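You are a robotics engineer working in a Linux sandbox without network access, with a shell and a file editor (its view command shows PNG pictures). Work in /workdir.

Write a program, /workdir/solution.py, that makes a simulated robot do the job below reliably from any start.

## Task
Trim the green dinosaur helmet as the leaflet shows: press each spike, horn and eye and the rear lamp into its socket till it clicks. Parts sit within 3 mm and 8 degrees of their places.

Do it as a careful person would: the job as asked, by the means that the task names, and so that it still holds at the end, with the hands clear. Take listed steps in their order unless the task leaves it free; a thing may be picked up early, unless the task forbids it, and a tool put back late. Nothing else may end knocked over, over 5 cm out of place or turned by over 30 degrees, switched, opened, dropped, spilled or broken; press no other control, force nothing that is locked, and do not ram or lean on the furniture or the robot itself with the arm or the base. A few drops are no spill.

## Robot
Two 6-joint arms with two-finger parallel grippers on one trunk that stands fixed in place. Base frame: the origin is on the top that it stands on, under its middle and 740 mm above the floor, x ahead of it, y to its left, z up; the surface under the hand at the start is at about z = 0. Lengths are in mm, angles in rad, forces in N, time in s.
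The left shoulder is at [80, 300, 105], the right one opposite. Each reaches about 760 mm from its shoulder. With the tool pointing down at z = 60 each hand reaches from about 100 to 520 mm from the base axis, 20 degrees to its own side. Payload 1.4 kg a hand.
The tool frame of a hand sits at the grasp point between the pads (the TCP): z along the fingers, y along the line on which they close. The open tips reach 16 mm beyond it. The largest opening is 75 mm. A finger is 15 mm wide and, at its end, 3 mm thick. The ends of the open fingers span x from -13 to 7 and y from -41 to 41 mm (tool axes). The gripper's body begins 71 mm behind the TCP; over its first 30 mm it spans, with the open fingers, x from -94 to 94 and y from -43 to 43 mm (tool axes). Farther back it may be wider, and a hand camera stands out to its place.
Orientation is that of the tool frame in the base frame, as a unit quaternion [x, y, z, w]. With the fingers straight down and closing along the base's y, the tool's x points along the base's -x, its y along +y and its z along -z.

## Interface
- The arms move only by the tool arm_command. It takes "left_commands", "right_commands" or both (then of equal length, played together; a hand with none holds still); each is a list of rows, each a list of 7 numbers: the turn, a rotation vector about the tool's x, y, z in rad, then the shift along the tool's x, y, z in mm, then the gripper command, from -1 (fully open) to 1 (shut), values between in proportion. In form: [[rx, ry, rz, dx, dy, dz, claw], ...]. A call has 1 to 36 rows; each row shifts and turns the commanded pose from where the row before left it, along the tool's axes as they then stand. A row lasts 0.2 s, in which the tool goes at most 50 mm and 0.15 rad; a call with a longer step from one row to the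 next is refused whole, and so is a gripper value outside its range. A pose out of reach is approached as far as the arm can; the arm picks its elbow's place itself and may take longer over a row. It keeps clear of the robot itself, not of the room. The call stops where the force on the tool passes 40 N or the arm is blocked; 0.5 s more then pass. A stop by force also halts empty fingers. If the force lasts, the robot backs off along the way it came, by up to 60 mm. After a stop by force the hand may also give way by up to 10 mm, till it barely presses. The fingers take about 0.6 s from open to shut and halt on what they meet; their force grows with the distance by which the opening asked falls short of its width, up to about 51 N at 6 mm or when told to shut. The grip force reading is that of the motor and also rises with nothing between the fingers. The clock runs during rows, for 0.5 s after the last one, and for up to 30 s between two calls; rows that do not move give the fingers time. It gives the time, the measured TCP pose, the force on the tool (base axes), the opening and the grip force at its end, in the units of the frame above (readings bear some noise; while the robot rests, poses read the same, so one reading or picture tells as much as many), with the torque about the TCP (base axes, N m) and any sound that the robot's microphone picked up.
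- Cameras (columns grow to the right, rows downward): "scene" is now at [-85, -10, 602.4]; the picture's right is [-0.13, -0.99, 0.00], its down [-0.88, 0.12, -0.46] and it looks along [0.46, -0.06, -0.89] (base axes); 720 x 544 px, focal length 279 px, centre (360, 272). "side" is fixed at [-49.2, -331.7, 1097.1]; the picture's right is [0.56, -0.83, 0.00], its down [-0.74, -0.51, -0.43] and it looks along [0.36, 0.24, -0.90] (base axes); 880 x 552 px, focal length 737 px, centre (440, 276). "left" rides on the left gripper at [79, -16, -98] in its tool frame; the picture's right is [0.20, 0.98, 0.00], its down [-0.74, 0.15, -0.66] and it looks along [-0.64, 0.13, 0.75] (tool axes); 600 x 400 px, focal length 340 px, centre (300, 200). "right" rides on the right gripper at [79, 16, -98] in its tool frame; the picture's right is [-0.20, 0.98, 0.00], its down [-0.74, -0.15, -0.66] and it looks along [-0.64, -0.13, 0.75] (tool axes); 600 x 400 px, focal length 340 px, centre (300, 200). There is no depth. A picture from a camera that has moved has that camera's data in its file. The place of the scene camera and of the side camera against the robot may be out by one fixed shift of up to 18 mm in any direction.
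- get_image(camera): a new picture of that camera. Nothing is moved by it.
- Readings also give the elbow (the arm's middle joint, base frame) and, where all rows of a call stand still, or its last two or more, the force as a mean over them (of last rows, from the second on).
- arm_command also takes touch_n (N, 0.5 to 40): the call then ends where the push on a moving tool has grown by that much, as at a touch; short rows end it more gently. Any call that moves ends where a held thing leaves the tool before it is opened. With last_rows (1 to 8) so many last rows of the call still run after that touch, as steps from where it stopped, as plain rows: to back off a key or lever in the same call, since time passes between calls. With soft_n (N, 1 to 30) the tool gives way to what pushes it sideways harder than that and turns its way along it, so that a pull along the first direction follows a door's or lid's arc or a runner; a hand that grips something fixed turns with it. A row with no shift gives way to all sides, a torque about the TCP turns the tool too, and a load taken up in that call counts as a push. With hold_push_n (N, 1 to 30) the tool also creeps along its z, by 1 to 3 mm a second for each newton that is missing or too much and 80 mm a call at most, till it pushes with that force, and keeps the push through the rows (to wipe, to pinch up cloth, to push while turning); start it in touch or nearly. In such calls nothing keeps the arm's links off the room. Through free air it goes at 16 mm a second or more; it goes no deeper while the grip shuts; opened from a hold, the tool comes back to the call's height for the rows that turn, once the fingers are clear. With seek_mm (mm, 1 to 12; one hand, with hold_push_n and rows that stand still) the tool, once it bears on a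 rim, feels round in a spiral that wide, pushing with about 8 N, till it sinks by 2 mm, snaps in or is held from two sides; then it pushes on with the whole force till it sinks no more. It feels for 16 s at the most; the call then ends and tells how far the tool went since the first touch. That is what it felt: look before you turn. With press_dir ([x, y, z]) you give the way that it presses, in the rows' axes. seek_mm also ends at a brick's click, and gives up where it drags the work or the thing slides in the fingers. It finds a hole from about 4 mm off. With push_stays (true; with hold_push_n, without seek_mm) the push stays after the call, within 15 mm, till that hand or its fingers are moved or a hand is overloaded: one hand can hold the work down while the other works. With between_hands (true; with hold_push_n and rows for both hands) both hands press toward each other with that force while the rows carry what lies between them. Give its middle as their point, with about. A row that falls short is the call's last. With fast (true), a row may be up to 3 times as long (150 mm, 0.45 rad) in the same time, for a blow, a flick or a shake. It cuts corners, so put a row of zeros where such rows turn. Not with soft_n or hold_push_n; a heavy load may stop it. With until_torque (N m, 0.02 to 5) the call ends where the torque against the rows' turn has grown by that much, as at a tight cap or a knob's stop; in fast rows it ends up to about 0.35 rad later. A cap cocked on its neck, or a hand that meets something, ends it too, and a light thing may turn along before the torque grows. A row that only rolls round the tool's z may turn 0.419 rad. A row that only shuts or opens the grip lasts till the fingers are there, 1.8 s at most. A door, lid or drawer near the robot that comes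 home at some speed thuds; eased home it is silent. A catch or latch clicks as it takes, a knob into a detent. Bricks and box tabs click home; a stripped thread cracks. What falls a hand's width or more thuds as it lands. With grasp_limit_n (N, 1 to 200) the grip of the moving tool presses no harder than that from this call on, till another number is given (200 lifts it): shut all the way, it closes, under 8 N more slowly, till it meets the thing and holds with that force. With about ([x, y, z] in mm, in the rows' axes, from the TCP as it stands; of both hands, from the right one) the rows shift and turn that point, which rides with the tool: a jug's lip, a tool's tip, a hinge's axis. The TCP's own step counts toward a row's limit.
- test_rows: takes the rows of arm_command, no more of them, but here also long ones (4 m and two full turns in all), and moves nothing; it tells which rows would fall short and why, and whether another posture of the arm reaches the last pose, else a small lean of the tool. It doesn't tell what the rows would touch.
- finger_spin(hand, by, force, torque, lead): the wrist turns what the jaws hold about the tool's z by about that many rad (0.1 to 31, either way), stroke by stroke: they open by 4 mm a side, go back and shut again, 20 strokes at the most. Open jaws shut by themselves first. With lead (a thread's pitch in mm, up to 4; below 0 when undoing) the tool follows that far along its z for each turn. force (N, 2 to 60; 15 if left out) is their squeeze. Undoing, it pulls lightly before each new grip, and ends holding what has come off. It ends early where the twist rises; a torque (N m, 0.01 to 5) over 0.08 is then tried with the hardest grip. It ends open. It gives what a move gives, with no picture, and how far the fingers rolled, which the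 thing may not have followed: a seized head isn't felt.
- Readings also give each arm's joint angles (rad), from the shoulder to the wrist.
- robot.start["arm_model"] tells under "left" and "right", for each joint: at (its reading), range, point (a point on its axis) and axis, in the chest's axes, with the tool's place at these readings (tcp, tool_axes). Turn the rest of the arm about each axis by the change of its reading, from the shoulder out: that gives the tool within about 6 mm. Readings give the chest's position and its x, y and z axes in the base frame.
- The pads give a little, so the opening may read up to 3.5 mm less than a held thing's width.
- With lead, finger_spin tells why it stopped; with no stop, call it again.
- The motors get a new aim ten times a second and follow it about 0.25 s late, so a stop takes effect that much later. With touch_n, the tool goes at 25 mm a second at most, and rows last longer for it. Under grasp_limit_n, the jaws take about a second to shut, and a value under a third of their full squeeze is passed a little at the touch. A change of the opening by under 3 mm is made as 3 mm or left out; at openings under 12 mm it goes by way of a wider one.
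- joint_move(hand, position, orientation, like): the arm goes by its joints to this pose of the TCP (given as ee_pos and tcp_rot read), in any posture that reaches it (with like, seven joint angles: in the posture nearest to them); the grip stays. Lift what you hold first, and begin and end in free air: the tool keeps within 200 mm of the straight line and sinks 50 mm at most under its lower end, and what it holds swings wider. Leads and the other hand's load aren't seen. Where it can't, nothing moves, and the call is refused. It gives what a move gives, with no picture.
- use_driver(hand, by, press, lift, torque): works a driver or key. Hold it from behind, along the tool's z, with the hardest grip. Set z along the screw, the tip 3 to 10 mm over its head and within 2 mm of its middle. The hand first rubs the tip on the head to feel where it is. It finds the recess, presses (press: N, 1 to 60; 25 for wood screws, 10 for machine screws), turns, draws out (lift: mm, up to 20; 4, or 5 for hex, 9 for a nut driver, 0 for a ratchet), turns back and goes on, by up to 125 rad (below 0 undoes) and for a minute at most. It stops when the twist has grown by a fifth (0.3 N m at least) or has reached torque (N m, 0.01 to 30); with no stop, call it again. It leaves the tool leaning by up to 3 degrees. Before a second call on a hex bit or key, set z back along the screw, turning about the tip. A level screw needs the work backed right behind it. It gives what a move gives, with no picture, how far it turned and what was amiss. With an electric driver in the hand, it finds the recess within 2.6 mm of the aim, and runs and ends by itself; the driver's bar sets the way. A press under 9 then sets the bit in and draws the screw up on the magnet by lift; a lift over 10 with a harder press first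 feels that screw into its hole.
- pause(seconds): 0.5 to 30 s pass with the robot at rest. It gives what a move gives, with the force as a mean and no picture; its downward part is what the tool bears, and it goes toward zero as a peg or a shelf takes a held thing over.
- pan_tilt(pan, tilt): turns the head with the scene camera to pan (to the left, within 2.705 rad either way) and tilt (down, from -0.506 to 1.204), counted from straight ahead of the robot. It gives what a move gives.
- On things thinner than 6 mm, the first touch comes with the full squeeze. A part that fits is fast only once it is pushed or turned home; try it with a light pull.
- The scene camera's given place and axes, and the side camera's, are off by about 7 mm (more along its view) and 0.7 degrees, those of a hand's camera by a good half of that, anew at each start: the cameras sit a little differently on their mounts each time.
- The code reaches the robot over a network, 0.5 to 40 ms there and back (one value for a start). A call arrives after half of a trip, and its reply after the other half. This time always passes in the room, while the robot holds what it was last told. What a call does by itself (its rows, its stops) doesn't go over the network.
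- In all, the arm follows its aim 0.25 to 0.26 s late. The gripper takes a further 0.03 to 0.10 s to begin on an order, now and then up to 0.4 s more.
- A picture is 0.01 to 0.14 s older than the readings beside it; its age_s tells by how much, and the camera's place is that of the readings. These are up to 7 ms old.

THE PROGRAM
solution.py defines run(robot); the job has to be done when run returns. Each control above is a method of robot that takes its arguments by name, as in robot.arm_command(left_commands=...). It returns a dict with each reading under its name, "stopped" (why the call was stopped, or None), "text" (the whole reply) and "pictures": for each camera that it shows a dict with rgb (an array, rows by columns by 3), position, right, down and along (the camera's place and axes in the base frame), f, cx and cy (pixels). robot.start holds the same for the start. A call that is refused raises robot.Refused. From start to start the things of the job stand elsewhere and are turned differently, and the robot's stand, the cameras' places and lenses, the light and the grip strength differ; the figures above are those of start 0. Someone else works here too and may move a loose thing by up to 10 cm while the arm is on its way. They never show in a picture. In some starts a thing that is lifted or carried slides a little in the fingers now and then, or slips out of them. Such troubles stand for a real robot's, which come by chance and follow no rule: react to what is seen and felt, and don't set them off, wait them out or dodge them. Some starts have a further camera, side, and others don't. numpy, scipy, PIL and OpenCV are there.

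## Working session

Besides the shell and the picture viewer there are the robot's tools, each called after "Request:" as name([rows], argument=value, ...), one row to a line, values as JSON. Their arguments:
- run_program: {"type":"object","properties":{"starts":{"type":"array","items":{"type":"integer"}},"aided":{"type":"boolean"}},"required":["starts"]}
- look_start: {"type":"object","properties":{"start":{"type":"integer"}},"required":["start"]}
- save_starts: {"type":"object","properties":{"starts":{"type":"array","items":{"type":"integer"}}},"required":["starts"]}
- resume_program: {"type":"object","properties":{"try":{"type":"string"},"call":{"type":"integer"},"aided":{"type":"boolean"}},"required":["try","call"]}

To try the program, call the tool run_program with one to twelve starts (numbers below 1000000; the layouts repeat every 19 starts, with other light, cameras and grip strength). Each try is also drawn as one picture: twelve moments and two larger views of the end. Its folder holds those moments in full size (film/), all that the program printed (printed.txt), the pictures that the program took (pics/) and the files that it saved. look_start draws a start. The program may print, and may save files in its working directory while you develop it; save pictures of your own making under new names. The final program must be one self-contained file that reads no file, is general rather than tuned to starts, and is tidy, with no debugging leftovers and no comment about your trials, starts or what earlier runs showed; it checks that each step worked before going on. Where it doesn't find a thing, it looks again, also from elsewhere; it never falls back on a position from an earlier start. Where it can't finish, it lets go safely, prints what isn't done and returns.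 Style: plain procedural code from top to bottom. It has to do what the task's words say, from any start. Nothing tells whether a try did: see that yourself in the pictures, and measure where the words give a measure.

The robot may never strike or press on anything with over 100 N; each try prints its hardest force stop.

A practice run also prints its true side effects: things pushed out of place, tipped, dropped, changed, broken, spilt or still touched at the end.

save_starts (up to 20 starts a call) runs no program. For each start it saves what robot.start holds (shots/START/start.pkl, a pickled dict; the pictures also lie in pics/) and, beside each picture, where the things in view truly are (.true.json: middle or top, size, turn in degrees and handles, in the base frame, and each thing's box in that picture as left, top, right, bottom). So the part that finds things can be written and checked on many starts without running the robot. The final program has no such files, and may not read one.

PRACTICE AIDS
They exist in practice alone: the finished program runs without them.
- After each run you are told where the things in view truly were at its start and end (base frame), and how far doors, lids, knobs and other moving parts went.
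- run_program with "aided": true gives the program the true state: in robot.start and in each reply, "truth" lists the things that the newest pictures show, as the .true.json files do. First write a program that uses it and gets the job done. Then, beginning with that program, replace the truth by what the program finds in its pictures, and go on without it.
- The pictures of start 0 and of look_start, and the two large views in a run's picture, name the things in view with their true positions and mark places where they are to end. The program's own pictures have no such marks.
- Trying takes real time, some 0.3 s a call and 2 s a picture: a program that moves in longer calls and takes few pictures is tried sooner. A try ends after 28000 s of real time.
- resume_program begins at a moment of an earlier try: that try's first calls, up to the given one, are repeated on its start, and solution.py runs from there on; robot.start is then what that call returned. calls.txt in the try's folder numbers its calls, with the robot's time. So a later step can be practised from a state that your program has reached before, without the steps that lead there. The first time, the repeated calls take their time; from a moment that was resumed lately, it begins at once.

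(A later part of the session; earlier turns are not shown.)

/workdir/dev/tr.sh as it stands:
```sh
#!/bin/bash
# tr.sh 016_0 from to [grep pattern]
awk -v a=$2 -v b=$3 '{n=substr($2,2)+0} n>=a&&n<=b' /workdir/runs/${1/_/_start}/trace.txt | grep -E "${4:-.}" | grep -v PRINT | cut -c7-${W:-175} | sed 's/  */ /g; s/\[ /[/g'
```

Request:
run_program(starts=[79,87,65,40,54,52,38,39,43,44,45,48])

```text
start 79: the program ran to its end; ended at 2019 s after 1262 calls; force stops 0; side effects: none; picture: runs/030_start79/film.png
truly, at the start (base frame, mm): small spike middle [221.0, 59.0, 6.0], turned -177.0 degrees; medium spike middle [150.0, -227.0, 6.0], turned 62.0 degrees; tall spike middle [358.0, 30.0, 33.0], turned -90.0 degrees; tall spike middle [283.0, -510.0, 33.0], turned -90.0 degrees; medium spike middle [179.0, 13.0, 6.0], turned 81.0 degrees; small spike middle [365.0, -313.0, 6.0], turned -168.0 degrees; dinosaur horn middle [536.0, 80.0, 25.0], turned 178.0 degrees; dinosaur horn middle [161.0, -473.0, 25.0], turned 123.0 degrees; dinosaur eye middle [90.0, -53.0, 16.0], turned 40.0 degrees; dinosaur eye middle [282.0, -315.0, 16.0], turned -45.0 degrees; rear lamp middle [394.0, -32.0, 15.0], turned -162.0 degrees; dinosaur helmet middle [320.0, -170.0, 78.0], turned -90.0 degrees; leaflet middle [553.0, -517.0, 133.0], turned -105.0 degrees
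truly, at the end (base frame, mm): small spike middle [232.0, -173.0, 116.0], turned 91.0 degrees; medium spike middle [360.0, -170.0, 147.0], turned -89.0 degrees; tall spike middle [290.0, -172.0, 154.0], turned -88.0 degrees; tall spike middle [326.0, -171.0, 157.0], turned -89.0 degrees; medium spike middle [258.0, -172.0, 138.0], turned -89.0 degrees; small spike middle [390.0, -170.0, 130.0], turned 92.0 degrees; dinosaur horn middle [279.0, -117.0, 133.0], turned 149.0 degrees; dinosaur horn middle [281.0, -227.0, 133.0], turned 170.0 degrees; dinosaur eye middle [232.0, -217.0, 93.0], turned 71.0 degrees; dinosaur eye middle [231.0, -128.0, 93.0], turned 41.0 degrees; rear lamp middle [416.0, -169.0, 103.0], turned -89.0 degrees; leaflet middle [553.0, -517.0, 133.0], turned -105.0 degrees
real 3581 sim 2019 clicked 11

start 87: the program ran to its end; ended at 1884 s after 1199 calls; force stops 0; side effects: none; picture: runs/030_start87/film.png
truly, at the start (base frame, mm): small spike middle [180.0, 35.0, 6.0], turned -38.0 degrees; medium spike middle [406.0, -313.0, 6.0], turned -144.0 degrees; tall spike middle [358.0, 30.0, 33.0], turned -90.0 degrees; tall spike middle [283.0, -510.0, 33.0], turned -90.0 degrees; medium spike middle [450.0, 113.0, 6.0], turned 100.0 degrees; small spike middle [348.0, -614.0, 6.0], turned -165.0 degrees; dinosaur horn middle [319.0, -22.0, 25.0], turned 122.0 degrees; dinosaur horn middle [141.0, -286.0, 25.0], turned -152.0 degrees; dinosaur eye middle [219.0, 230.0, 16.0], turned -64.0 degrees; dinosaur eye middle [222.0, -593.0, 16.0], turned 54.0 degrees; rear lamp middle [256.0, -30.0, 11.0], turned -2.0 degrees; dinosaur helmet middle [320.0, -170.0, 78.0], turned -90.0 degrees; leaflet middle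 [593.0, -465.0, 133.0], turned -96.0 degrees
truly, at the end (base frame, mm): small spike middle [231.0, -167.0, 116.0], turned 87.0 degrees; medium spike middle [359.0, -173.0, 147.0], turned -93.0 degrees; tall spike middle [289.0, -170.0, 154.0], turned -93.0 degrees; tall spike middle [325.0, -171.0, 157.0], turned -93.0 degrees; medium spike middle [257.0, -168.0, 138.0], turned -93.0 degrees; small spike middle [388.0, -174.0, 130.0], turned 88.0 degrees; dinosaur horn middle [281.0, -114.0, 133.0], turned -172.0 degrees; dinosaur horn middle [276.0, -224.0, 133.0], turned -107.0 degrees; dinosaur eye middle [232.0, -123.0, 93.0], turned -61.0 degrees; dinosaur eye middle [228.0, -211.0, 93.0], turned -115.0 degrees; rear lamp middle [414.0, -176.0, 103.0], turned -93.0 degrees; leaflet middle [593.0, -465.0, 133.0], turned -96.0 degrees
real 3489 sim 1884 clicked 11

start 65: the program ran to its end; ended at 2696 s after 1587 calls; force stops 0; side effects: none; picture: runs/030_start65/film.png
truly, at the start (base frame, mm): small spike middle [143.0, 234.0, 6.0], turned 130.0 degrees; medium spike middle [371.0, -369.0, 6.0], turned -105.0 degrees; tall spike middle [308.0, 80.0, 33.0], turned -90.0 degrees; tall spike middle [233.0, -460.0, 33.0], turned -90.0 degrees; medium spike middle [104.0, 16.0, 6.0], turned 119.0 degrees; small spike middle [289.0, -264.0, 6.0], turned 70.0 degrees; dinosaur horn middle [303.0, 330.0, 25.0], turned 123.0 degrees; dinosaur horn middle [168.0, -320.0, 9.0], turned 45.0 degrees; dinosaur eye middle [23.0, 106.0, 16.0], turned -146.0 degrees; dinosaur eye middle [188.0, -519.0, 16.0], turned 125.0 degrees; rear lamp middle [282.0, 23.0, 19.0], turned -101.0 degrees; leaflet middle [540.0, -415.0, 133.0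], turned -99.0 degrees; dinosaur helmet middle [270.0, -120.0, 78.0], turned -90.0 degrees
truly, at the end (base frame, mm): small spike middle [338.0, -119.0, 130.0], turned -89.0 degrees; medium spike middle [207.0, -120.0, 138.0], turned 90.0 degrees; tall spike middle [274.0, -120.0, 157.0], turned -90.0 degrees; tall spike middle [238.0, -120.0, 154.0], turned -89.0 degrees; medium spike middle [309.0, -119.0, 147.0], turned -89.0 degrees; small spike middle [180.0, -121.0, 116.0], turned -89.0 degrees; dinosaur horn middle [229.0, -175.0, 133.0], turned -170.0 degrees; dinosaur horn middle [228.0, -65.0, 133.0], turned 78.0 degrees; dinosaur eye middle [180.0, -165.0, 93.0], turned -163.0 degrees; dinosaur eye middle [179.0, -76.0, 93.0], turned -135.0 degrees; rear lamp middle [364.0, -119.0, 103.0], turned -90.0 degrees; leaflet middle [549.0, -415.0, 133.0], turned -97.0 degrees
real 4358 sim 2696 clicked 11

start 40: the program ran to its end; ended at 1375 s after 962 calls; force stops 0; side effects: none; picture: runs/030_start40/film.png
truly, at the start (base frame, mm): small spike middle [249.0, 74.0, 6.0], turned -63.0 degrees; medium spike middle [161.0, -540.0, 6.0], turned -161.0 degrees; tall spike middle [408.0, 30.0, 33.0], turned -90.0 degrees; tall spike middle [333.0, -510.0, 33.0], turned -90.0 degrees; medium spike middle [153.0, -28.0, 6.0], turned -78.0 degrees; small spike middle [482.0, -360.0, 6.0], turned 32.0 degrees; dinosaur horn middle [459.0, -37.0, 25.0], turned 67.0 degrees; dinosaur horn middle [322.0, -304.0, 25.0], turned 46.0 degrees; dinosaur eye middle [237.0, 193.0, 16.0], turned -53.0 degrees; dinosaur eye middle [463.0, -463.0, 16.0], turned 20.0 degrees; rear lamp middle [504.0, 190.0, 15.0], turned -45.0 degrees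; dinosaur helmet middle [370.0, -170.0, 78.0], turned -90.0 degrees; leaflet middle [615.0, -446.0, 133.0], turned -91.0 degrees
truly, at the end (base frame, mm): small spike middle [439.0, -172.0, 130.0], turned -91.0 degrees; medium spike middle [409.0, -172.0, 147.0], turned -91.0 degrees; tall spike middle [339.0, -170.0, 154.0], turned -91.0 degrees; tall spike middle [375.0, -171.0, 157.0], turned -91.0 degrees; medium spike middle [307.0, -169.0, 138.0], turned 89.0 degrees; small spike middle [281.0, -169.0, 116.0], turned 89.0 degrees; dinosaur horn middle [330.0, -115.0, 133.0], turned 131.0 degrees; dinosaur horn middle [328.0, -225.0, 133.0], turned -142.0 degrees; dinosaur eye middle [280.0, -213.0, 93.0], turned 20.0 degrees; dinosaur eye middle [281.0, -124.0, 93.0], turned -159.0 degrees; rear lamp middle [465.0, -173.0, 103.0], turned -91.0 degrees; leaflet middle [615.0, -446.0, 133.0], turned -91.0 degrees
real 2593 sim 1374 clicked 11

start 54: the program ran to its end; ended at 2134 s after 1357 calls; force stops 0; side effects: none; picture: runs/030_start54/film.png
truly, at the start (base frame, mm): small spike middle [209.0, 134.0, 6.0], turned -128.0 degrees; medium spike middle [271.0, -317.0, 6.0], turned -157.0 degrees; tall spike middle [408.0, 30.0, 33.0], turned -90.0 degrees; tall spike middle [333.0, -510.0, 33.0], turned -90.0 degrees; medium spike middle [485.0, 249.0, 6.0], turned -34.0 degrees; small spike middle [479.0, -360.0, 6.0], turned -140.0 degrees; dinosaur horn middle [245.0, 155.0, 9.0], turned 88.0 degrees; dinosaur horn middle [195.0, -514.0, 25.0], turned 8.0 degrees; dinosaur eye middle [254.0, 21.0, 16.0], turned -57.0 degrees; dinosaur eye middle [492.0, -524.0, 16.0], turned -35.0 degrees; rear lamp middle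 [529.0, 154.0, 15.0], turned 102.0 degrees; dinosaur helmet middle [370.0, -170.0, 78.0], turned -90.0 degrees; leaflet middle [629.0, -449.0, 133.0], turned -93.0 degrees
truly, at the end (base frame, mm): small spike middle [281.0, -168.0, 116.0], turned -92.0 degrees; medium spike middle [307.0, -169.0, 138.0], turned 88.0 degrees; tall spike middle [339.0, -170.0, 154.0], turned -92.0 degrees; tall spike middle [374.0, -171.0, 157.0], turned -92.0 degrees; medium spike middle [409.0, -173.0, 147.0], turned -92.0 degrees; small spike middle [438.0, -174.0, 130.0], turned -92.0 degrees; dinosaur horn middle [330.0, -115.0, 133.0], turned -23.0 degrees; dinosaur horn middle [326.0, -225.0, 133.0], turned 1.0 degrees; dinosaur eye middle [278.0, -212.0, 93.0], turned -176.0 degrees; dinosaur eye middle [281.0, -124.0, 93.0], turned -138.0 degrees; rear lamp middle [464.0, -175.0, 103.0], turned 88.0 degrees; leaflet middle [629.0, -449.0, 133.0], turned -93.0 degrees
real 3791 sim 2134 clicked 11

start 52: the program ran to its end; ended at 1698 s after 1119 calls; force stops 0; side effects: none; picture: runs/030_start52/film.png
truly, at the start (base frame, mm): small spike middle [219.0, 163.0, 6.0], turned -49.0 degrees; medium spike middle [208.0, -563.0, 6.0], turned 115.0 degrees; tall spike middle [408.0, 80.0, 33.0], turned -90.0 degrees; tall spike middle [333.0, -460.0, 33.0], turned -90.0 degrees; medium spike middle [562.0, 25.0, 6.0], turned -110.0 degrees; small spike middle [430.0, -542.0, 6.0], turned 175.0 degrees; dinosaur horn middle [488.0, 198.0, 25.0], turned -105.0 degrees; dinosaur horn middle [491.0, -364.0, 9.0], turned 88.0 degrees; dinosaur eye middle [286.0, 217.0, 16.0], turned 84.0 degrees; dinosaur eye middle [261.0, -318.0, 13.0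], turned 166.0 degrees; rear lamp middle [181.0, 3.0, 15.0], turned -175.0 degrees; dinosaur helmet middle [370.0, -120.0, 78.0], turned -90.0 degrees; leaflet middle [612.0, -480.0, 133.0], turned -104.0 degrees
truly, at the end (base frame, mm): small spike middle [441.0, -119.0, 130.0], turned -88.0 degrees; medium spike middle [309.0, -122.0, 138.0], turned 92.0 degrees; tall spike middle [377.0, -120.0, 157.0], turned -88.0 degrees; tall spike middle [341.0, -121.0, 154.0], turned -88.0 degrees; medium spike middle [411.0, -119.0, 147.0], turned -89.0 degrees; small spike middle [283.0, -123.0, 116.0], turned -89.0 degrees; dinosaur horn middle [329.0, -67.0, 133.0], turned -34.0 degrees; dinosaur horn middle [332.0, -177.0, 133.0], turned 126.0 degrees; dinosaur eye middle [283.0, -167.0, 93.0], turned -79.0 degrees; dinosaur eye middle [281.0, -79.0, 93.0], turned -107.0 degrees; rear lamp middle [466.0, -118.0, 103.0], turned 92.0 degrees; leaflet middle [613.0, -480.0, 133.0], turned -104.0 degrees
real 3153 sim 1698 clicked 11

start 38: the program ran to its end; ended at 1645 s after 1080 calls; force stops 0; side effects: none; picture: runs/030_start38/film.png
truly, at the start (base frame, mm): small spike middle [209.0, 52.0, 6.0], turned -146.0 degrees; medium spike middle [483.0, -426.0, 6.0], turned -139.0 degrees; tall spike middle [408.0, 80.0, 33.0], turned -90.0 degrees; tall spike middle [333.0, -460.0, 33.0], turned -90.0 degrees; medium spike middle [229.0, 168.0, 6.0], turned -156.0 degrees; small spike middle [349.0, -539.0, 6.0], turned -91.0 degrees; dinosaur horn middle [351.0, 320.0, 25.0], turned -135.0 degrees; dinosaur horn middle [396.0, -596.0, 9.0], turned 42.0 degrees; dinosaur eye middle [460.0, 160.0, 16.0], turned -68.0 degrees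; dinosaur eye middle [198.0, -202.0, 16.0], turned 125.0 degrees; rear lamp middle [585.0, 2.0, 15.0], turned -62.0 degrees; dinosaur helmet middle [370.0, -120.0, 78.0], turned -90.0 degrees; leaflet middle [643.0, -367.0, 133.0], turned -96.0 degrees
truly, at the end (base frame, mm): small spike middle [280.0, -118.0, 116.0], turned -92.0 degrees; medium spike middle [306.0, -119.0, 138.0], turned 88.0 degrees; tall spike middle [374.0, -121.0, 157.0], turned -92.0 degrees; tall spike middle [338.0, -120.0, 154.0], turned -92.0 degrees; medium spike middle [408.0, -122.0, 147.0], turned -92.0 degrees; small spike middle [438.0, -123.0, 130.0], turned 88.0 degrees; dinosaur horn middle [330.0, -65.0, 133.0], turned 73.0 degrees; dinosaur horn middle [327.0, -175.0, 133.0], turned 88.0 degrees; dinosaur eye middle [281.0, -74.0, 93.0], turned -96.0 degrees; dinosaur eye middle [278.0, -163.0, 93.0], turned 77.0 degrees; rear lamp middle [464.0, -124.0, 103.0], turned -92.0 degrees
real 3117 sim 1645 clicked 11

start 39: the program ran to its end; ended at 1749 s after 1240 calls; force stops 0; side effects: none; picture: runs/030_start39/film.png
truly, at the start (base frame, mm): small spike middle [190.0, 186.0, 6.0], turned 51.0 degrees; medium spike middle [131.0, -372.0, 6.0], turned 68.0 degrees; tall spike middle [408.0, 80.0, 33.0], turned -90.0 degrees; tall spike middle [333.0, -460.0, 33.0], turned -90.0 degrees; medium spike middle [397.0, 315.0, 6.0], turned 51.0 degrees; small spike middle [384.0, -267.0, 6.0], turned -121.0 degrees; dinosaur horn middle [456.0, 112.0, 25.0], turned -53.0 degrees; dinosaur horn middle [391.0, -546.0, 9.0], turned -179.0 degrees; dinosaur eye middle [542.0, -12.0, 16.0], turned 165.0 degrees; dinosaur eye middle [263.0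, -559.0, 16.0], turned -43.0 degrees; rear lamp middle [115.0, -43.0, 15.0], turned -65.0 degrees; dinosaur helmet middle [370.0, -120.0, 78.0], turned -90.0 degrees; leaflet middle [630.0, -371.0, 133.0], turned -92.0 degrees
truly, at the end (base frame, mm): small spike middle [438.0, -119.0, 130.0], turned -89.0 degrees; medium spike middle [306.0, -120.0, 138.0], turned 90.0 degrees; tall spike middle [374.0, -120.0, 157.0], turned -90.0 degrees; tall spike middle [338.0, -120.0, 154.0], turned -89.0 degrees; medium spike middle [408.0, -120.0, 147.0], turned -90.0 degrees; small spike middle [280.0, -120.0, 116.0], turned -89.0 degrees; dinosaur horn middle [329.0, -175.0, 133.0], turned -113.0 degrees; dinosaur horn middle [328.0, -65.0, 133.0], turned -76.0 degrees; dinosaur eye middle [279.0, -76.0, 93.0], turned 46.0 degrees; dinosaur eye middle [280.0, -165.0, 93.0], turned -37.0 degrees; rear lamp middle [464.0, -119.0, 103.0], turned 91.0 degrees; leaflet middle [630.0, -371.0, 133.0], turned -92.0 degrees
real 3139 sim 1749 clicked 11

start 43: the program ran to its end; ended at 1571 s after 1023 calls; force stops 0; side effects: none; picture: runs/030_start43/film.png
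truly, at the start (base frame, mm): small spike middle [310.0, 223.0, 6.0], turned -3.0 degrees; medium spike middle [211.0, -497.0, 6.0], turned 103.0 degrees; tall spike middle [408.0, 30.0, 33.0], turned -90.0 degrees; tall spike middle [333.0, -510.0, 33.0], turned -90.0 degrees; medium spike middle [229.0, -23.0, 6.0], turned 34.0 degrees; small spike middle [320.0, -562.0, 6.0], turned 164.0 degrees; dinosaur horn middle [561.0, 71.0, 25.0], turned 164.0 degrees; dinosaur horn middle [287.0, -422.0, 25.0], turned -169.0 degrees; dinosaur eye middle [210.0, 182.0, 16.0], turned -12.0 degrees; dinosaur eye middle [354.0, -303.0, 16.0], turned -92.0 degrees; rear lamp middle [595.0, 173.0, 15.0], turned -23.0 degrees; dinosaur helmet middle [370.0, -170.0, 78.0], turned -90.0 degrees; leaflet middle [639.0, -413.0, 133.0], turned -94.0 degrees
truly, at the end (base frame, mm): small spike middle [439.0, -173.0, 130.0], turned -91.0 degrees; medium spike middle [307.0, -169.0, 138.0], turned 88.0 degrees; tall spike middle [339.0, -170.0, 154.0], turned -92.0 degrees; tall spike middle [375.0, -171.0, 157.0], turned -92.0 degrees; medium spike middle [409.0, -172.0, 147.0], turned -93.0 degrees; small spike middle [281.0, -168.0, 116.0], turned 89.0 degrees; dinosaur horn middle [331.0, -115.0, 133.0], turned -151.0 degrees; dinosaur horn middle [327.0, -225.0, 133.0], turned -112.0 degrees; dinosaur eye middle [279.0, -212.0, 93.0], turned 87.0 degrees; dinosaur eye middle [281.0, -124.0, 93.0], turned -91.0 degrees; rear lamp middle [464.0, -174.0, 103.0], turned -92.0 degrees; leaflet middle [639.0, -413.0, 133.0], turned -94.0 degrees
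real 2957 sim 1571 clicked 11

start 44: the program ran to its end; ended at 2051 s after 1224 calls; force stops 0; side effects: none; picture: runs/030_start44/film.png
truly, at the start (base frame, mm): small spike middle [171.0, 222.0, 6.0], turned -138.0 degrees; medium spike middle [140.0, -591.0, 6.0], turned 118.0 degrees; tall spike middle [308.0, 30.0, 33.0], turned -90.0 degrees; tall spike middle [233.0, -510.0, 33.0], turned -90.0 degrees; medium spike middle [126.0, 142.0, 6.0], turned -62.0 degrees; small spike middle [280.0, -313.0, 6.0], turned 71.0 degrees; dinosaur horn middle [286.0, -23.0, 25.0], turned -135.0 degrees; dinosaur horn middle [188.0, -383.0, 25.0], turned -136.0 degrees; dinosaur eye middle [274.0, 220.0, 16.0], turned -158.0 degrees; dinosaur eye middle [74.0, -496.0, 16.0], turned 17.0 degrees; rear lamp middle [381.0, 159.0, 11.0], turned -104.0 degrees; dinosaur helmet middle [270.0, -170.0, 78.0], turned -90.0 degrees; leaflet middle [530.0, -474.0, 133.0], turned -95.0 degrees
truly, at the end (base frame, mm): small spike middle [338.0, -172.0, 130.0], turned -90.0 degrees; medium spike middle [207.0, -170.0, 138.0], turned 89.0 degrees; tall spike middle [274.0, -171.0, 157.0], turned -92.0 degrees; tall spike middle [238.0, -170.0, 154.0], turned -91.0 degrees; medium spike middle [309.0, -171.0, 147.0], turned -92.0 degrees; small spike middle [181.0, -169.0, 116.0], turned 89.0 degrees; dinosaur horn middle [229.0, -115.0, 133.0], turned -126.0 degrees; dinosaur horn middle [227.0, -225.0, 133.0], turned -44.0 degrees; dinosaur eye middle [179.0, -214.0, 93.0], turned 134.0 degrees; dinosaur eye middle [180.0, -125.0, 93.0], turned -87.0 degrees; rear lamp middle [364.0, -172.0, 103.0], turned 89.0 degrees; leaflet middle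 [530.0, -474.0, 133.0], turned -95.0 degrees
real 3703 sim 2051 clicked 11

start 45: the program ran to its end; ended at 2050 s after 1276 calls; force stops 0; side effects: none; picture: runs/030_start45/film.png
truly, at the start (base frame, mm): small spike middle [129.0, 0.0, 6.0], turned -161.0 degrees; medium spike middle [460.0, -429.0, 6.0], turned 137.0 degrees; tall spike middle [408.0, -20.0, 33.0], turned -90.0 degrees; tall spike middle [333.0, -560.0, 33.0], turned -90.0 degrees; medium spike middle [409.0, -80.0, 6.0], turned -27.0 degrees; small spike middle [267.0, -362.0, 6.0], turned 54.0 degrees; dinosaur horn middle [477.0, 101.0, 25.0], turned -99.0 degrees; dinosaur horn middle [387.0, -650.0, 9.0], turned -177.0 degrees; dinosaur eye middle [533.0, 78.0, 16.0], turned -135.0 degrees; dinosaur eye middle [272.0, -621.0, 16.0], turned -54.0 degrees; rear lamp middle [318.0, 223.0, 15.0], turned 44.0 degrees; dinosaur helmet middle [370.0, -219.0, 78.0], turned -90.0 degrees; leaflet middle [610.0, -576.0, 133.0], turned -91.0 degrees
truly, at the end (base frame, mm): small spike middle [281.0, -219.0, 116.0], turned -91.0 degrees; medium spike middle [307.0, -220.0, 138.0], turned -91.0 degrees; tall spike middle [375.0, -221.0, 157.0], turned -91.0 degrees; tall spike middle [339.0, -220.0, 154.0], turned -91.0 degrees; medium spike middle [409.0, -222.0, 147.0], turned -92.0 degrees; small spike middle [439.0, -222.0, 130.0], turned -91.0 degrees; dinosaur horn middle [330.0, -165.0, 133.0], turned 136.0 degrees; dinosaur horn middle [328.0, -275.0, 133.0], turned 162.0 degrees; dinosaur eye middle [281.0, -175.0, 93.0], turned 88.0 degrees; dinosaur eye middle [279.0, -263.0, 93.0], turned 99.0 degrees; rear lamp middle [464.0, -223.0,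 103.0], turned -91.0 degrees; leaflet middle [610.0, -576.0, 133.0], turned -91.0 degrees; dinosaur helmet middle [369.0, -221.0, 78.0], turned -91.0 degrees
real 3624 sim 2050 clicked 11

start 48: the program ran to its end; ended at 364 s after 216 calls; force stops 0; side effects: none; picture: runs/030_start48/film.png
truly, at the start (base frame, mm): small spike middle [373.0, 191.0, 6.0], turned -41.0 degrees; medium spike middle [178.0, -386.0, 6.0], turned 38.0 degrees; tall spike middle [408.0, -20.0, 33.0], turned -90.0 degrees; tall spike middle [333.0, -560.0, 33.0], turned -90.0 degrees; medium spike middle [246.0, 153.0, 6.0], turned 33.0 degrees; small spike middle [344.0, -359.0, 6.0], turned 169.0 degrees; dinosaur horn middle [433.0, 172.0, 25.0], turned 27.0 degrees; dinosaur horn middle [199.0, -541.0, 25.0], turned -168.0 degrees; dinosaur eye middle [459.0, -8.0, 16.0], turned -28.0 degrees; dinosaur eye middle [146.0, -279.0, 16.0], turned 39.0 degrees; rear lamp middle [165.0, 193.0, 15.0], turned 59.0 degrees; dinosaur helmet middle [370.0, -220.0, 78.0], turned -90.0 degrees; leaflet middle [639.0, -467.0, 133.0], turned -101.0 degrees
truly, at the end (base frame, mm): small spike middle [373.0, 191.0, 6.0], turned -41.0 degrees; medium spike middle [178.0, -386.0, 6.0], turned 38.0 degrees; tall spike middle [408.0, -20.0, 33.0], turned -90.0 degrees; tall spike middle [500.0, 100.0, 6.0], turned -47.0 degrees; medium spike middle [246.0, 153.0, 6.0], turned 33.0 degrees; small spike middle [344.0, -359.0, 6.0], turned 169.0 degrees; dinosaur horn middle [433.0, 172.0, 25.0], turned 27.0 degrees; dinosaur horn middle [199.0, -541.0, 25.0], turned -168.0 degrees; dinosaur eye middle [459.0, -8.0, 16.0], turned -28.0 degrees; dinosaur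 eye middle [146.0, -279.0, 16.0], turned 39.0 degrees; rear lamp middle [165.0, 193.0, 15.0], turned 59.0 degrees; dinosaur helmet middle [370.0, -220.0, 78.0], turned -90.0 degrees; leaflet middle [639.0, -467.0, 133.0], turned -101.0 degrees
real 648 sim 364 clicked 0
```

```bash
cd /workdir; cp -r src src_v7; cp /tmp/final.py good_v7.py; python dev/sm.py 030 | sed 's/stopped: stopped in row [0-9]* (. hand)://g; s/; comm[a-z]*//g; s/HEARD ..heard: //' | cut -c1-170; W=130 dev/tr.sh 030_48 50 220 "PICK|DELIVER|SETB|held|SURVEY|CHECK|SHORT|SETD|inspect" | head -40
```

```text
== 38 real 3117 sim 1645 clicked 11 taps 1111121311113112
   #307 medium L w27 p270 c0.6 !#314 medium is not where it was 
== 39 real 3139 sim 1749 clicked 11 taps 1111119412112121
    !#80 a place is out of sight of both hands 
   #156 tall R w12 p35 c0.0 !#166 fingers do not get down beside tall 
   #388 medium R w27 p-45 c2.0 !#393 medium is not where it was 
   #532 small L w27 p50 c2.2 #542 ->H !#548 R arm would fall short !#670 peg did not find its hole [10]
== 40 real 2593 sim 1374 clicked 11 taps 211111112111213
== 43 real 2957 sim 1571 clicked 11 taps 111111211112121
== 44 real 3703 sim 2051 clicked 11 taps 11111111121113131
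   #290 medium R w27 p-45 c1.1 !#294 medium is not where it was 
   #421 small R w27 p-45 c2.3 #437 ->H !#459 R arm fell short [1]
   #648 horn L w19 p30 c0.4 #661 ->S !#696 horn is not where it was [1]
   #811 eye L w27 p50 c0.0 !#826 SETDOWN 
   #844 eye L w27 p65 c0.7 #854 ->S !#858 L arm fell short 
   #858 again #858 ->S !#858 joint_move was refused: it found no way there; nothing moved !#895 L arm fell short [3]
   #896 again #896 ->T !#896 joint_move was refused: it found no way there; nothing moved 
   #913 eye L w27 p230 c0.0 #924 ->T !#941 eye is not where it was 
   #953 eye L w27 p80 c0.5 #966 ->S !#984 L arm was  arm was blocked !#991 L arm was  arm was blocked (hand on !#992 eye has slipped [1]
   #1059 eye L w27 p75 c0.5 #1069 ->S !#1109 L arm was  arm was blocked [3]
   #1149 lamp R w41 p65 c0.9 !#1162 fingers do not get down beside lamp 
== 45 real 3624 sim 2050 clicked 11 taps 111112211211311
   #81 tall R w12 p20 c0.0 !#93 fingers do not get down beside tall 
   #466 small R w27 p270 c1.2 #482 ->T !#485 thud'] !#485 R arm was  held thing L tool 
   #1105 lamp L w22 p80 c1.3 #1116 ->S !#1125 a pose is out of reach 
   #1175 lamp L w22 p80 c1.3 #1187 ->S !#1188 a pose is out of reach 
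   #1234 lamp L w22 p85 c1.1 #1245 ->S !#1268 L arm was  arm was blocked [1]
== 48 real 648 sim 364 clicked 0 taps 1
   #100 tall R w12 p20 c0.0 #112 ->S !#121 hole is not to be seen 
   #126 again #126 ->S !#135 hole is not to be seen 
   #168 tall R w12 p35 c0.1 #180 ->S !#188 hole is not to be seen !#205 SETDOWN 
== 52 real 3153 sim 1698 clicked 11 taps 112411111131113
   #187 medium R w27 p270 c1.2 !#193 medium is not where it was 
   #608 small R w27 p270 c0.6 #621 ->T !#622 something holds R arm back 
   #1015 lamp R w41 p50 c1.6 !#1030 SETDOWN 
   #1049 lamp R w41 p65 c0.9 #1062 ->S !#1110 R arm was  arm was blocked [3]
== 54 real 3791 sim 2134 clicked 11 taps 11111111112211371
   #512 small L w27 p55 c2.2 #523 ->H !#526 thud'] !#526 L arm was  held thing L tool 
   #633 small R w12 p55 c0.1 !#646 fingers do not get down beside small 
   #880 eye R w27 p230 c0.0 !#890 fingers do not get down beside eye 
   #991 eye R w27 p-35 c0.3 #1006 ->S !#1064 eye has slipped !#1087 SHOVE eye [ 246.7 -122.6   28.1] !#1107 eye is not where it was [3]
   #1117 eye R w27 p80 c0.5 !#1123 R arm fell short 
   #1167 eye L w27 p65 c0.5 #1183 ->S !#1254 L arm was  arm was blocked [7]
   #1269 lamp L w22 p-40 c0.0 #1281 ->T !#1299 something holds R arm back 
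== 65 real 4358 sim 2696 clicked 11 taps 127111111131111
    !#85 a place is out of sight of both hands 
   SURVEY ['lamp'] [4, 3] 
   #293 medium L w27 p-45 c2.0 !#297 medium is not where it was 
   #312 medium L w27 p260 c1.4 !#314 L arm would fall short 
   #320 medium L w44 p75 c2.0 !#322 L arm would fall short 
   #322 medium L w44 p260 c2.0 !#323 L arm would fall short !#323 SHOVE medium [ 67.2 -38.3   6.0] !#328 R arm fell short 
   #336 medium L w44 p85 c2.0 !#338 L arm would fall short 
   #338 medium R w44 p70 c2.0 !#342 R arm would fall short 
   #342 medium L w44 p250 c2.0 !#344 L arm would fall short 
   #348 medium R w27 p130 c2.1 !#352 R arm would fall short !#352 SHOVE medium [ 67.2 -38.3   6.0] 
   #435 medium L w27 p55 c2.3 #445 ->H [7]
   #1010 horn R w19 p70 c0.6 #1024 ->S !#1092 horn is not where it was !#1106 a place is out of sight of both hands [3]
   #1201 horn L w19 p65 c0.8 #1212 ->S !#1230 L arm was  arm was blocked [1]
   #1242 eye R w27 p30 c0.3 !#1248 eye is not where it was 
   #1311 eye R w27 p-30 c0.3 #1326 ->S !#1367 a place is out of sight of both hands !#1429 no free way for L arm !#1445 no loose lamp was found [1]
   #1463 lamp L w28 p45 c2.0 !#1467 lamp is not where it was 
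   #1477 lamp L w28 p230 c2.0 !#1481 lamp is not where it was 
   #1498 lamp L w28 p240 c2.0 !#1505 lamp is not where it was 
== 79 real 3581 sim 2019 clicked 11 taps 1111111111111111
   #370 medium L w27 p-60 c2.1 #381 ->T !#382 L arm was  held thing L tool 
   #468 medium R w12 p35 c0.0 !#481 fingers do not get down beside medium 
   #637 small R w27 p260 c4.3 !#647 fingers do not get down beside small 
   #683 small R w27 p-40 c2.1 #696 ->H !#699 R arm was  held thing L tool 
   #741 small R w27 p50 c1.3 !#753 fingers do not get down beside small 
   #765 small R w27 p50 c1.3 !#775 fingers do not get down beside small 
   #875 horn R w19 p0 c0.0 !#881 horn is not where it was 
   #889 horn R w19 p-5 c0.6 !#895 horn is not where it was 
   #903 horn R w19 p0 c0.0 !#910 horn is not where it was 
   #1164 lamp R w22 p-40 c1.7 !#1169 lamp is not where it was 
   #1176 lamp R w20 p-40 c2.2 !#1180 lamp is not where it was 
   #1217 lamp L w22 p85 c1.1 #1230 ->S !#1253 L arm was  arm was blocked [1]
== 87 real 3489 sim 1884 clicked 11 taps 11111213111112111
   #182 medium L w27 p55 c2.3 #193 ->H !#196 L arm was  held thing L tool 
   #360 medium L w27 p85 c1.2 !#367 medium is not where it was 
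   #375 medium R w27 p280 c1.4 #390 ->T !#391 something holds R arm back 
   #419 medium R w27 p-45 c2.0 #433 ->H !#434 R arm was  held thing L tool 
   #747 small L w12 p10 c0.0 #760 ->H !#784 no free way for R arm [1]
#90 SURVEY [] [2, 3]
#100 inspect tall spike [336.5 -555.6 18.1] tilt 1 moved [-2.6 2.2 0.0]
#100 PICK tall spike right w12 p20 c0.0 ->S 0.1 [361.1 -202.5 139.2]
#112 held 0.72/51 w11.2 change [0.1 -0.6 -0.0][1.7 -0.4 -1.7] vs plan [0.1 -0.6 -0.0][2.4 -0.4 -1.4] ov30
#112 DELIVER tall spike right w12 p20 c0.0 ->S 0.1 [361.1 -202.5 139.2]
#116 held 0.76/52 w11.2 change [-0.1 -0.4 0.2][0.1 0.0 -0.2] vs plan [-0.1 -1.0 0.2][2.4 -0.4 -1.5] ov32
#120 held 0.77/51 w11.2 change [-0.2 0.1 0.1][-0.1 0.0 0.1] vs plan [-0.2 -0.9 0.3][2.3 -0.4 -1.4] ov34
#121 SETBACK the hole is not to be seen
#126 DELIVER tall spike right w12 p20 c0.0 ->S 2.9 [361.1 -202.5 139.2]
#131 held 0.76/50 w10.9 change [-0.2 0.2 -0.0][-0.1 0.0 0.1] vs plan [-0.4 -0.7 0.3][2.3 -0.4 -1.3] ov37
#134 held 0.77/50 w10.9 change [-0.1 0.1 -0.0][0.0 0.0 -0.0] vs plan [-0.5 -0.6 0.3][2.3 -0.3 -1.3] ov39
#135 SETBACK the hole is not to be seen
#140 DELIVER tall spike right w12 p20 c0.0 ->H 3.0 [341.0 58.0 18.0]
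#145 held 0.72/50 w10.9 change [0.3 -0.2 -0.2][-0.2 0.1 0.1] vs plan [-0.2 -0.8 0.1][2.1 -0.3 -1.2] ov41
#148 held 0.72/51 w10.9 change [-0.1 0.1 -0.0][-0.0 0.0 0.0] vs plan [-0.3 -0.8 0.1][2.1 -0.2 -1.2] ov42
#151 held 0.71/48 w10.9 change [0.3 0.1 -0.1][0.1 0.0 -0.1] vs plan [-0.0 -0.7 0.1][2.2 -0.2 -1.3] ov44
#159 held 0.71/43 w10.9 change [-0.2 0.4 -0.1][-0.3 -0.1 0.8] vs plan [-0.2 -0.2 -0.1][1.9 -0.4 -0.5] ov46
#162 held 0.69/43 w10.9 change [0.0 0.0 0.1][0.1 0.0 -0.3] vs plan [-0.2 -0.2 0.0][2.0 -0.3 -0.7] ov48
#168 PICK tall spike right w12 p35 c0.1 ->S 0.5 [361.1 -202.5 139.2]
#180 held 0.68/54 w11.2 change [-0.2 -0.6 0.1][-0.2 0.2 -0.8] vs plan [-0.2 -0.7 0.1][-0.6 0.2 -1.6] ov52
#180 DELIVER tall spike right w12 p35 c0.1 ->S 2.2 [361.1 -202.5 139.2]
#184 held 0.71/51 w11.2 change [-0.6 -0.2 0.2][-0.4 -0.3 0.8] vs plan [-0.8 -1.0 0.3][-0.9 -0.0 -0.8] ov54
#187 held 0.70/51 w11.2 change [-0.0 0.4 0.1][0.1 -0.0 -0.1] vs plan [-0.8 -0.6 0.4][-0.8 -0.1 -0.9] ov56
#188 SETBACK the hole is not to be seen
#205 CHECK False 0.27 [0.0 0.0 0.0][0.0 0.0 0.0]
#205 SETDOWN
```

```bash
cd /workdir; ls; ls runs/030_start48 runs/030_start48/ov | head -80; wc -l src/*.py
```

```text
__pycache__
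dev
good_v7.py
ov
pics
runs
shots
solution.py
src
src_v1
src_v2
src_v3
src_v4
src_v5
src_v6
src_v7
start0
trace.txt
v
runs/030_start48:
c100.pkl
c112.pkl
c126.pkl
c140.pkl
c168.pkl
c180.pkl
calls.txt
film
film.png
ov
pics
printed.txt
sends.pkl
solution.py
survey.pkl
trace.txt

runs/030_start48/ov:
001_exam.jpg
002_exam.jpg
003_exam.jpg
004_exam.jpg
005_exam.jpg
006_exam.jpg
007_exam.jpg
008_exam.jpg
009_exam.jpg
010_exam.jpg
011_exam.jpg
012_exam.jpg
013_exam.jpg
014_exam.jpg
015_exam.jpg
016_exam.jpg
017_exam.jpg
018_exam.jpg
019_exam.jpg
020_exam.jpg
021_exam.jpg
022_exam.jpg
023_exam.jpg
024_exam.jpg
025_exam.jpg
026_exam.jpg
027_exam.jpg
028_part.jpg
029_part.jpg
030_held.jpg
031_part.jpg
032_held.jpg
033_part.jpg
034_held.jpg
035_part.jpg
036_part.jpg
037_held.jpg
038_part.jpg
039_held.jpg
040_part.jpg
041_held.jpg
042_held.jpg
043_second.jpg
044_held.jpg
045_second.jpg
046_held.jpg
047_second.jpg
048_held.jpg
049_second.jpg
050_part.jpg
051_part.jpg
052_held.jpg
053_part.jpg
054_held.jpg
055_part.jpg
056_held.jpg
057_part.jpg
   166 src/s1_geometry.py
   190 src/s2_shapes.py
   139 src/s3_room.py
   303 src/s4_motion.py
   211 src/s5_plan.py
   120 src/s6_views.py
   163 src/s7_match.py
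    57 src/s8_calibrate.py
   197 src/s90_fixtures.py
   223 src/s91_parts.py
   405 src/s92_handle.py
   117 src/s93_job.py
  2291 total
```

```bash
cd /workdir; cat src/s90_fixtures.py
```

```text
# ---------------------------------------------------------------- colours
# A tint is log(red / green) and log(blue / green), counted from the table's, with the distance that still matches.

TINTS = {'purple': (0.31, 0.78, 0.3), 'orange': (0.46, -0.62, 0.28), 'yellow': (0.05, -0.85, 0.3),
         'red': (0.95, 0.17, 0.5), 'green': (-0.6, -0.4, 0.3), 'blue': (-0.19, 0.3, 0.1),
         'paper': (-0.05, 0.13, 0.13), 'pale': (-0.05, 0.08, 0.17)}


def window(view, size):
    """A square of pixels about that wide on the table."""
    return np.ones((int(size * view.f / (view.C[2, 3] + 40)) | 1,) * 2, np.uint8)


def tinted(view, tint):
    """How well each pixel has that tint. Paper must also be brighter than the table, a pale part than its rim."""
    red, green, blue = np.moveaxis(np.log(cv2.GaussianBlur(np.float32(view.rgb), (0, 0), 0.8) + 8), 2, 0)
    tints = np.dstack([red - green, blue - green])
    table = (norm(tints - np.float32([0.09, -0.22])) < 0.11) & (green > 4.0)
    tints -= np.median(tints[table][::7], 0) if table.sum() > 500 else np.float32([0.08, -0.2])
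    match = np.float32(norm(tints - np.float32(TINTS[tint][:2])) < TINTS[tint][2])
    if tint not in ('paper', 'pale'):
        return match
    weight = np.float32((norm(tints) < 0.05) & table) + 1e-4
    redness, level = (cv2.blur(weight * layer, (101, 101)) / cv2.blur(weight, (101, 101))
                      for layer in (tints[..., 0], green))
    if tint == 'paper':
        return match * (green - level > 0.09)
    whiteness = np.clip(redness - tints[..., 0], 0, 0.06)
    relief = cv2.morphologyEx(np.maximum(green + 2.5 * whiteness, level - 0.5), cv2.MORPH_TOPHAT, window(view, 40))
    return match * np.minimum(relief / 0.3, 1) * np.minimum(whiteness / 0.025, 1)


# ---------------------------------------------------------------- the things that stay where they are

TABLE_SPOTS = grid(np.arange(-20, 720, 15), np.arange(-780, 500, 15), (0,))


def search_table(view, tint, patch, half, taken=()):
    """Pose on the table at which a flat patch of a thing best covers the pixels of its tint."""
    votes = 2 * tinted(view, tint) - 1
    for thing, _ in view.blockers:
        votes[footprint(view, thing) > 0] = 0
    square = grid(*[np.linspace(-1, 1, 6)] * 2)
    ring = square[abs(square).max(1) == 1]
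    points = apply(patch, np.insert(np.r_[square * 0.85 * half, ring * (np.array(half) + 20)], 2, 0, axis=1))
    spots = TABLE_SPOTS[[all(norm(spot - thing.T[:3, 3]) > 200 for thing in taken) for spot in TABLE_SPOTS]]
    poses = pose(rot(EZ, np.radians(np.arange(-24, 25, 6)))[:, None], spots).reshape(-1, 4, 4)
    scores = []
    for some in np.array_split(poses, 9):
        pixels = project(view, apply(some, points))
        seen = sample(votes, pixels) * in_picture(view, pixels)
        scores.append(seen[:, :len(square)].mean(1) - np.maximum(seen[:, len(square):], 0).mean(1))
    scores = np.concatenate(scores)
    return poses[scores.argmax()], scores.max()


def scene_view(cell, pan, tilt):
    note(cell, cell.robot.pan_tilt(pan=pan, tilt=tilt))
    picture = cell.robot.get_image(camera='scene')['pictures']['scene']
    blockers = [(arm_body(arm, true_joints(arm), 0.0), 5.0) for arm in cell.arms]
    return new_view(picture, frame(picture['position'], picture['along'], picture['right']), spread(0.012, 11.0),
                    blockers, cell.parts)


def find_fixture(cell, view, shape, tint, patch, half, taken=()):
    T, cover = search_table(view, tint, patch, half, taken)
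    if cover < 0.25:
        raise Setback(f'nothing {tint} of the right size is in sight')
    tries = [fit(view, body(shape, T, spread((0.002, 0.002, 0.07), (12, 12, 0.5))), cell.random, 800) for _ in range(4)]
    T = max(tries, key=lambda found: found.score).T
    T = frame(on_level(view, project(view, T[:3, 3]), 0.0), EZ, T[:3, 0])
    cov = spread((0.004, 0.004, 0.035), (14, 14, 0.7))
    return body(shape, T, cov, first_T=T, first_cov=cov, holes=TRAY_HOLES)


def find_fixtures(cell):
    """Find the helmet, the two trays and the leaflet with the head's camera."""
    for pan, tilt in ((-0.25, 1.0), (-0.55, 0.9), (0.1, 0.9), (-0.25, 0.7)):
        view = scene_view(cell, pan, tilt)
        try:
            helmet = find_fixture(cell, view, HELMET, 'green', pose(p=(8, 0, 75)), (95, 80))
            leaflet = find_fixture(cell, view, LEAFLET, 'paper', LEAFLET_FACE, LEAFLET_HALF)
            trays = []
            for _ in range(2):
                trays.append(find_fixture(cell, view, TRAY, 'blue', pose(p=(0, 0, TRAY_TOP)), TRAY_HALF, trays))
        except Setback:
            continue
        cell.helmet, cell.leaflet, cell.trays, cell.jig = helmet, leaflet, trays, body(JIG, helmet.T)
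        cell.fixtures = [helmet, cell.jig, leaflet, body(ROBOT_STAND, np.eye(4))] + trays
        return view
    raise Setback('the helmet, its trays and the leaflet were not all found')


def refit_leaflet(cell, views):
    leaflet = cell.leaflet
    for view in sorted(views, key=lambda view: -len(outline(view, leaflet, leaflet.T, 10.0)[0]))[:5]:
        found = fit(view, leaflet, cell.random, 600)
        if found.score > 0.5 and found.count > 80:
            adopt(view, leaflet, found, camera=False)


def find_holes(cell, tray, views):
    """Measure the dark spots of a tray; the large ones, and those in which a spike stands, take a spike's tab."""
    square, large, marks = grid(np.arange(-12, 13), np.arange(-12, 13), (0,)), [], []
    for hole in TRAY_HOLES:
        points = apply(tray.T, hole + square)
        shades = [sample(view.rgb, project(view, points))[:, 2] for view in views
                  if norm(points[0] - view.C[:3, 3]) < 520 and not covered(view, points[::52] + EZ).any()]
        area = np.median([(shade < 0.62 * np.median(shade)).sum() for shade in shades]) if shades else 0
        taken = any(norm(part.T[:3, 3] - points.mean(0)) < 6 for part in cell.parts
                    if part.T is not None and not part.kind.round)
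        if taken or 72 < area < 170:
            large.append(hole)
        if taken or 20 < area < 170:
            marks.append(mark(turned((6.0 if taken or area > 72 else 4.0, 0)) + hole, EZ, 'hole'))
    tray.holes, tray.shape = large, TRAY + marks


def raise_arms(cell):
    """Lift both hands straight up and draw them back, out of the way and out of the head's sight."""
    for arm in cell.arms:
        rise = joints_for(arm, shifted(tool_pose(arm), np.arange(10, 120, 10)[:, None] * EZ))
        rise = np.r_[[true_joints(arm)], rise[~np.isnan(rise).any(1)]]
        follow(cell, arm, np.r_[rise, joint_line(rise[-1], PARK)], 35.0)


# ---------------------------------------------------------------- looking with a hand

def take_shot(cell, arm):
    other = other_arm(cell, arm)
    return Record(arm=arm, q=arm.q, opening=arm.opening, other=arm_in_sight(other, true_joints(other)),
                  picture=cell.robot.get_image(camera=arm.name)['pictures'][arm.name])


def view_of(cell, shot):
    """A hand's picture, placed by all that is known of its arm by now."""
    arm = shot.arm
    q, slopes = shot.q + joint_errors(arm.side, shot.q, arm.errors), camera_slopes(arm, shot.q)[1]
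    hand = body(hand_shape(shot.opening), forward(arm, q)[0], spread(1e-5, 1e-3))
    upper_arm = body(arm_body(arm, q, 0.0).shape[-1:], np.eye(4))
    blockers = [(hand, 1.5), (upper_arm, 1.0), *zip(shot.other, (2.5, 5.0))] + [(thing, 0.0) for thing in cell.fixtures]
    view = new_view(shot.picture, hand.T @ camera_mount(arm.side, arm.errors),
                    slopes @ arm.errors_cov @ slopes.T + play_spread(slopes), blockers, cell.parts)
    view.hand = hand
    if arm.held is not None:
        arm.held.T = hand.T @ arm.in_hand
    return view


def look(cell, arm):
    return view_of(cell, take_shot(cell, arm))


def learn_from(cell, shot):
    """Add what a picture shows of the fingers, the helmet and the trays to the arm's sights."""
    arm, view = shot.arm, view_of(cell, shot)
    own = new_view(shot.picture, camera_mount(arm.side, arm.errors), arm.errors_cov[6:12, 6:12] + spread(0.001, 0.4), [])
    found = fit(own, body(view.hand.shape, np.eye(4), view.hand.cov), cell.random, 800)
    if found.score > 0.65:
        arm.sights.append(Record(q=shot.q, thing=None, seen=inv(own.C) @ found.T, told=found.told / 3, misfit=None))
    for thing in [cell.helmet] + cell.trays:
        found = fit(view, thing, cell.random, 1000)
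        if found.score > 0.45 and found.count > 120:
            arm.sights.append(Record(q=shot.q, thing=thing, seen=inv(view.C) @ found.T, told=found.told, misfit=None))
            adopt(view, thing, found)
            view.hand.T = view.C @ inv(camera_mount(arm.side, arm.errors))
    calibrate(cell)
    cell.jig.T = frame(cell.helmet.T[:3, 3] * (1, 1, 0), EZ, cell.helmet.T[:3, 0])


def study_cell(cell):
    """Look at the helmet from many postures and over the table; gives the shots."""
    shots, layer = [], body([solid(box((-50, -800, 0), (750, 550, 58)))], np.eye(4))
    for arm in cell.arms:
        side, middle = arm.side, cell.helmet.T[:3, 3]
        tour = [(middle + 70 * EZ, (x, y * side, z), distance, roll) for x, y, z, distance, roll in [
            (-0.5, 0.5, 1, 360, 0), (-1, 0.1, 0.9, 330, 1.2), (-0.6, 1, 0.7, 330, -1.2), (-0.1, 1, 0.45, 420, 0),
            (0.2, 1, 0.9, 330, 1.2), (0, 0.1, 1, 300, -1.2), (-0.6, -0.3, 1, 330, 0)]]
        tour += [(middle + (x, y * side, 60), (-0.1, 0, 1), 330, None)
                 for x, y in ((150, 170), (-120, 150), (-100, 400), (130, 400))]
        for stop, (target, direction, distance, roll) in enumerate(tour):
            cell.fixtures.append(layer)
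            goal = viewpoint(cell, arm, target, direction, distance, 60 if stop < 2 else 35, cell.helmet, roll)[0]
            try:
                if goal is not None:
                    travel(cell, arm, goal, opening=75.0 if stop < 3 else 11.0)
            except Setback:
                goal = None
            cell.fixtures.pop()
            if goal is not None:
                shots.append(take_shot(cell, arm))
                learn_from(cell, shots[-1])
        park(cell, arm)
    calibrate(cell, 4)
    return shots
```

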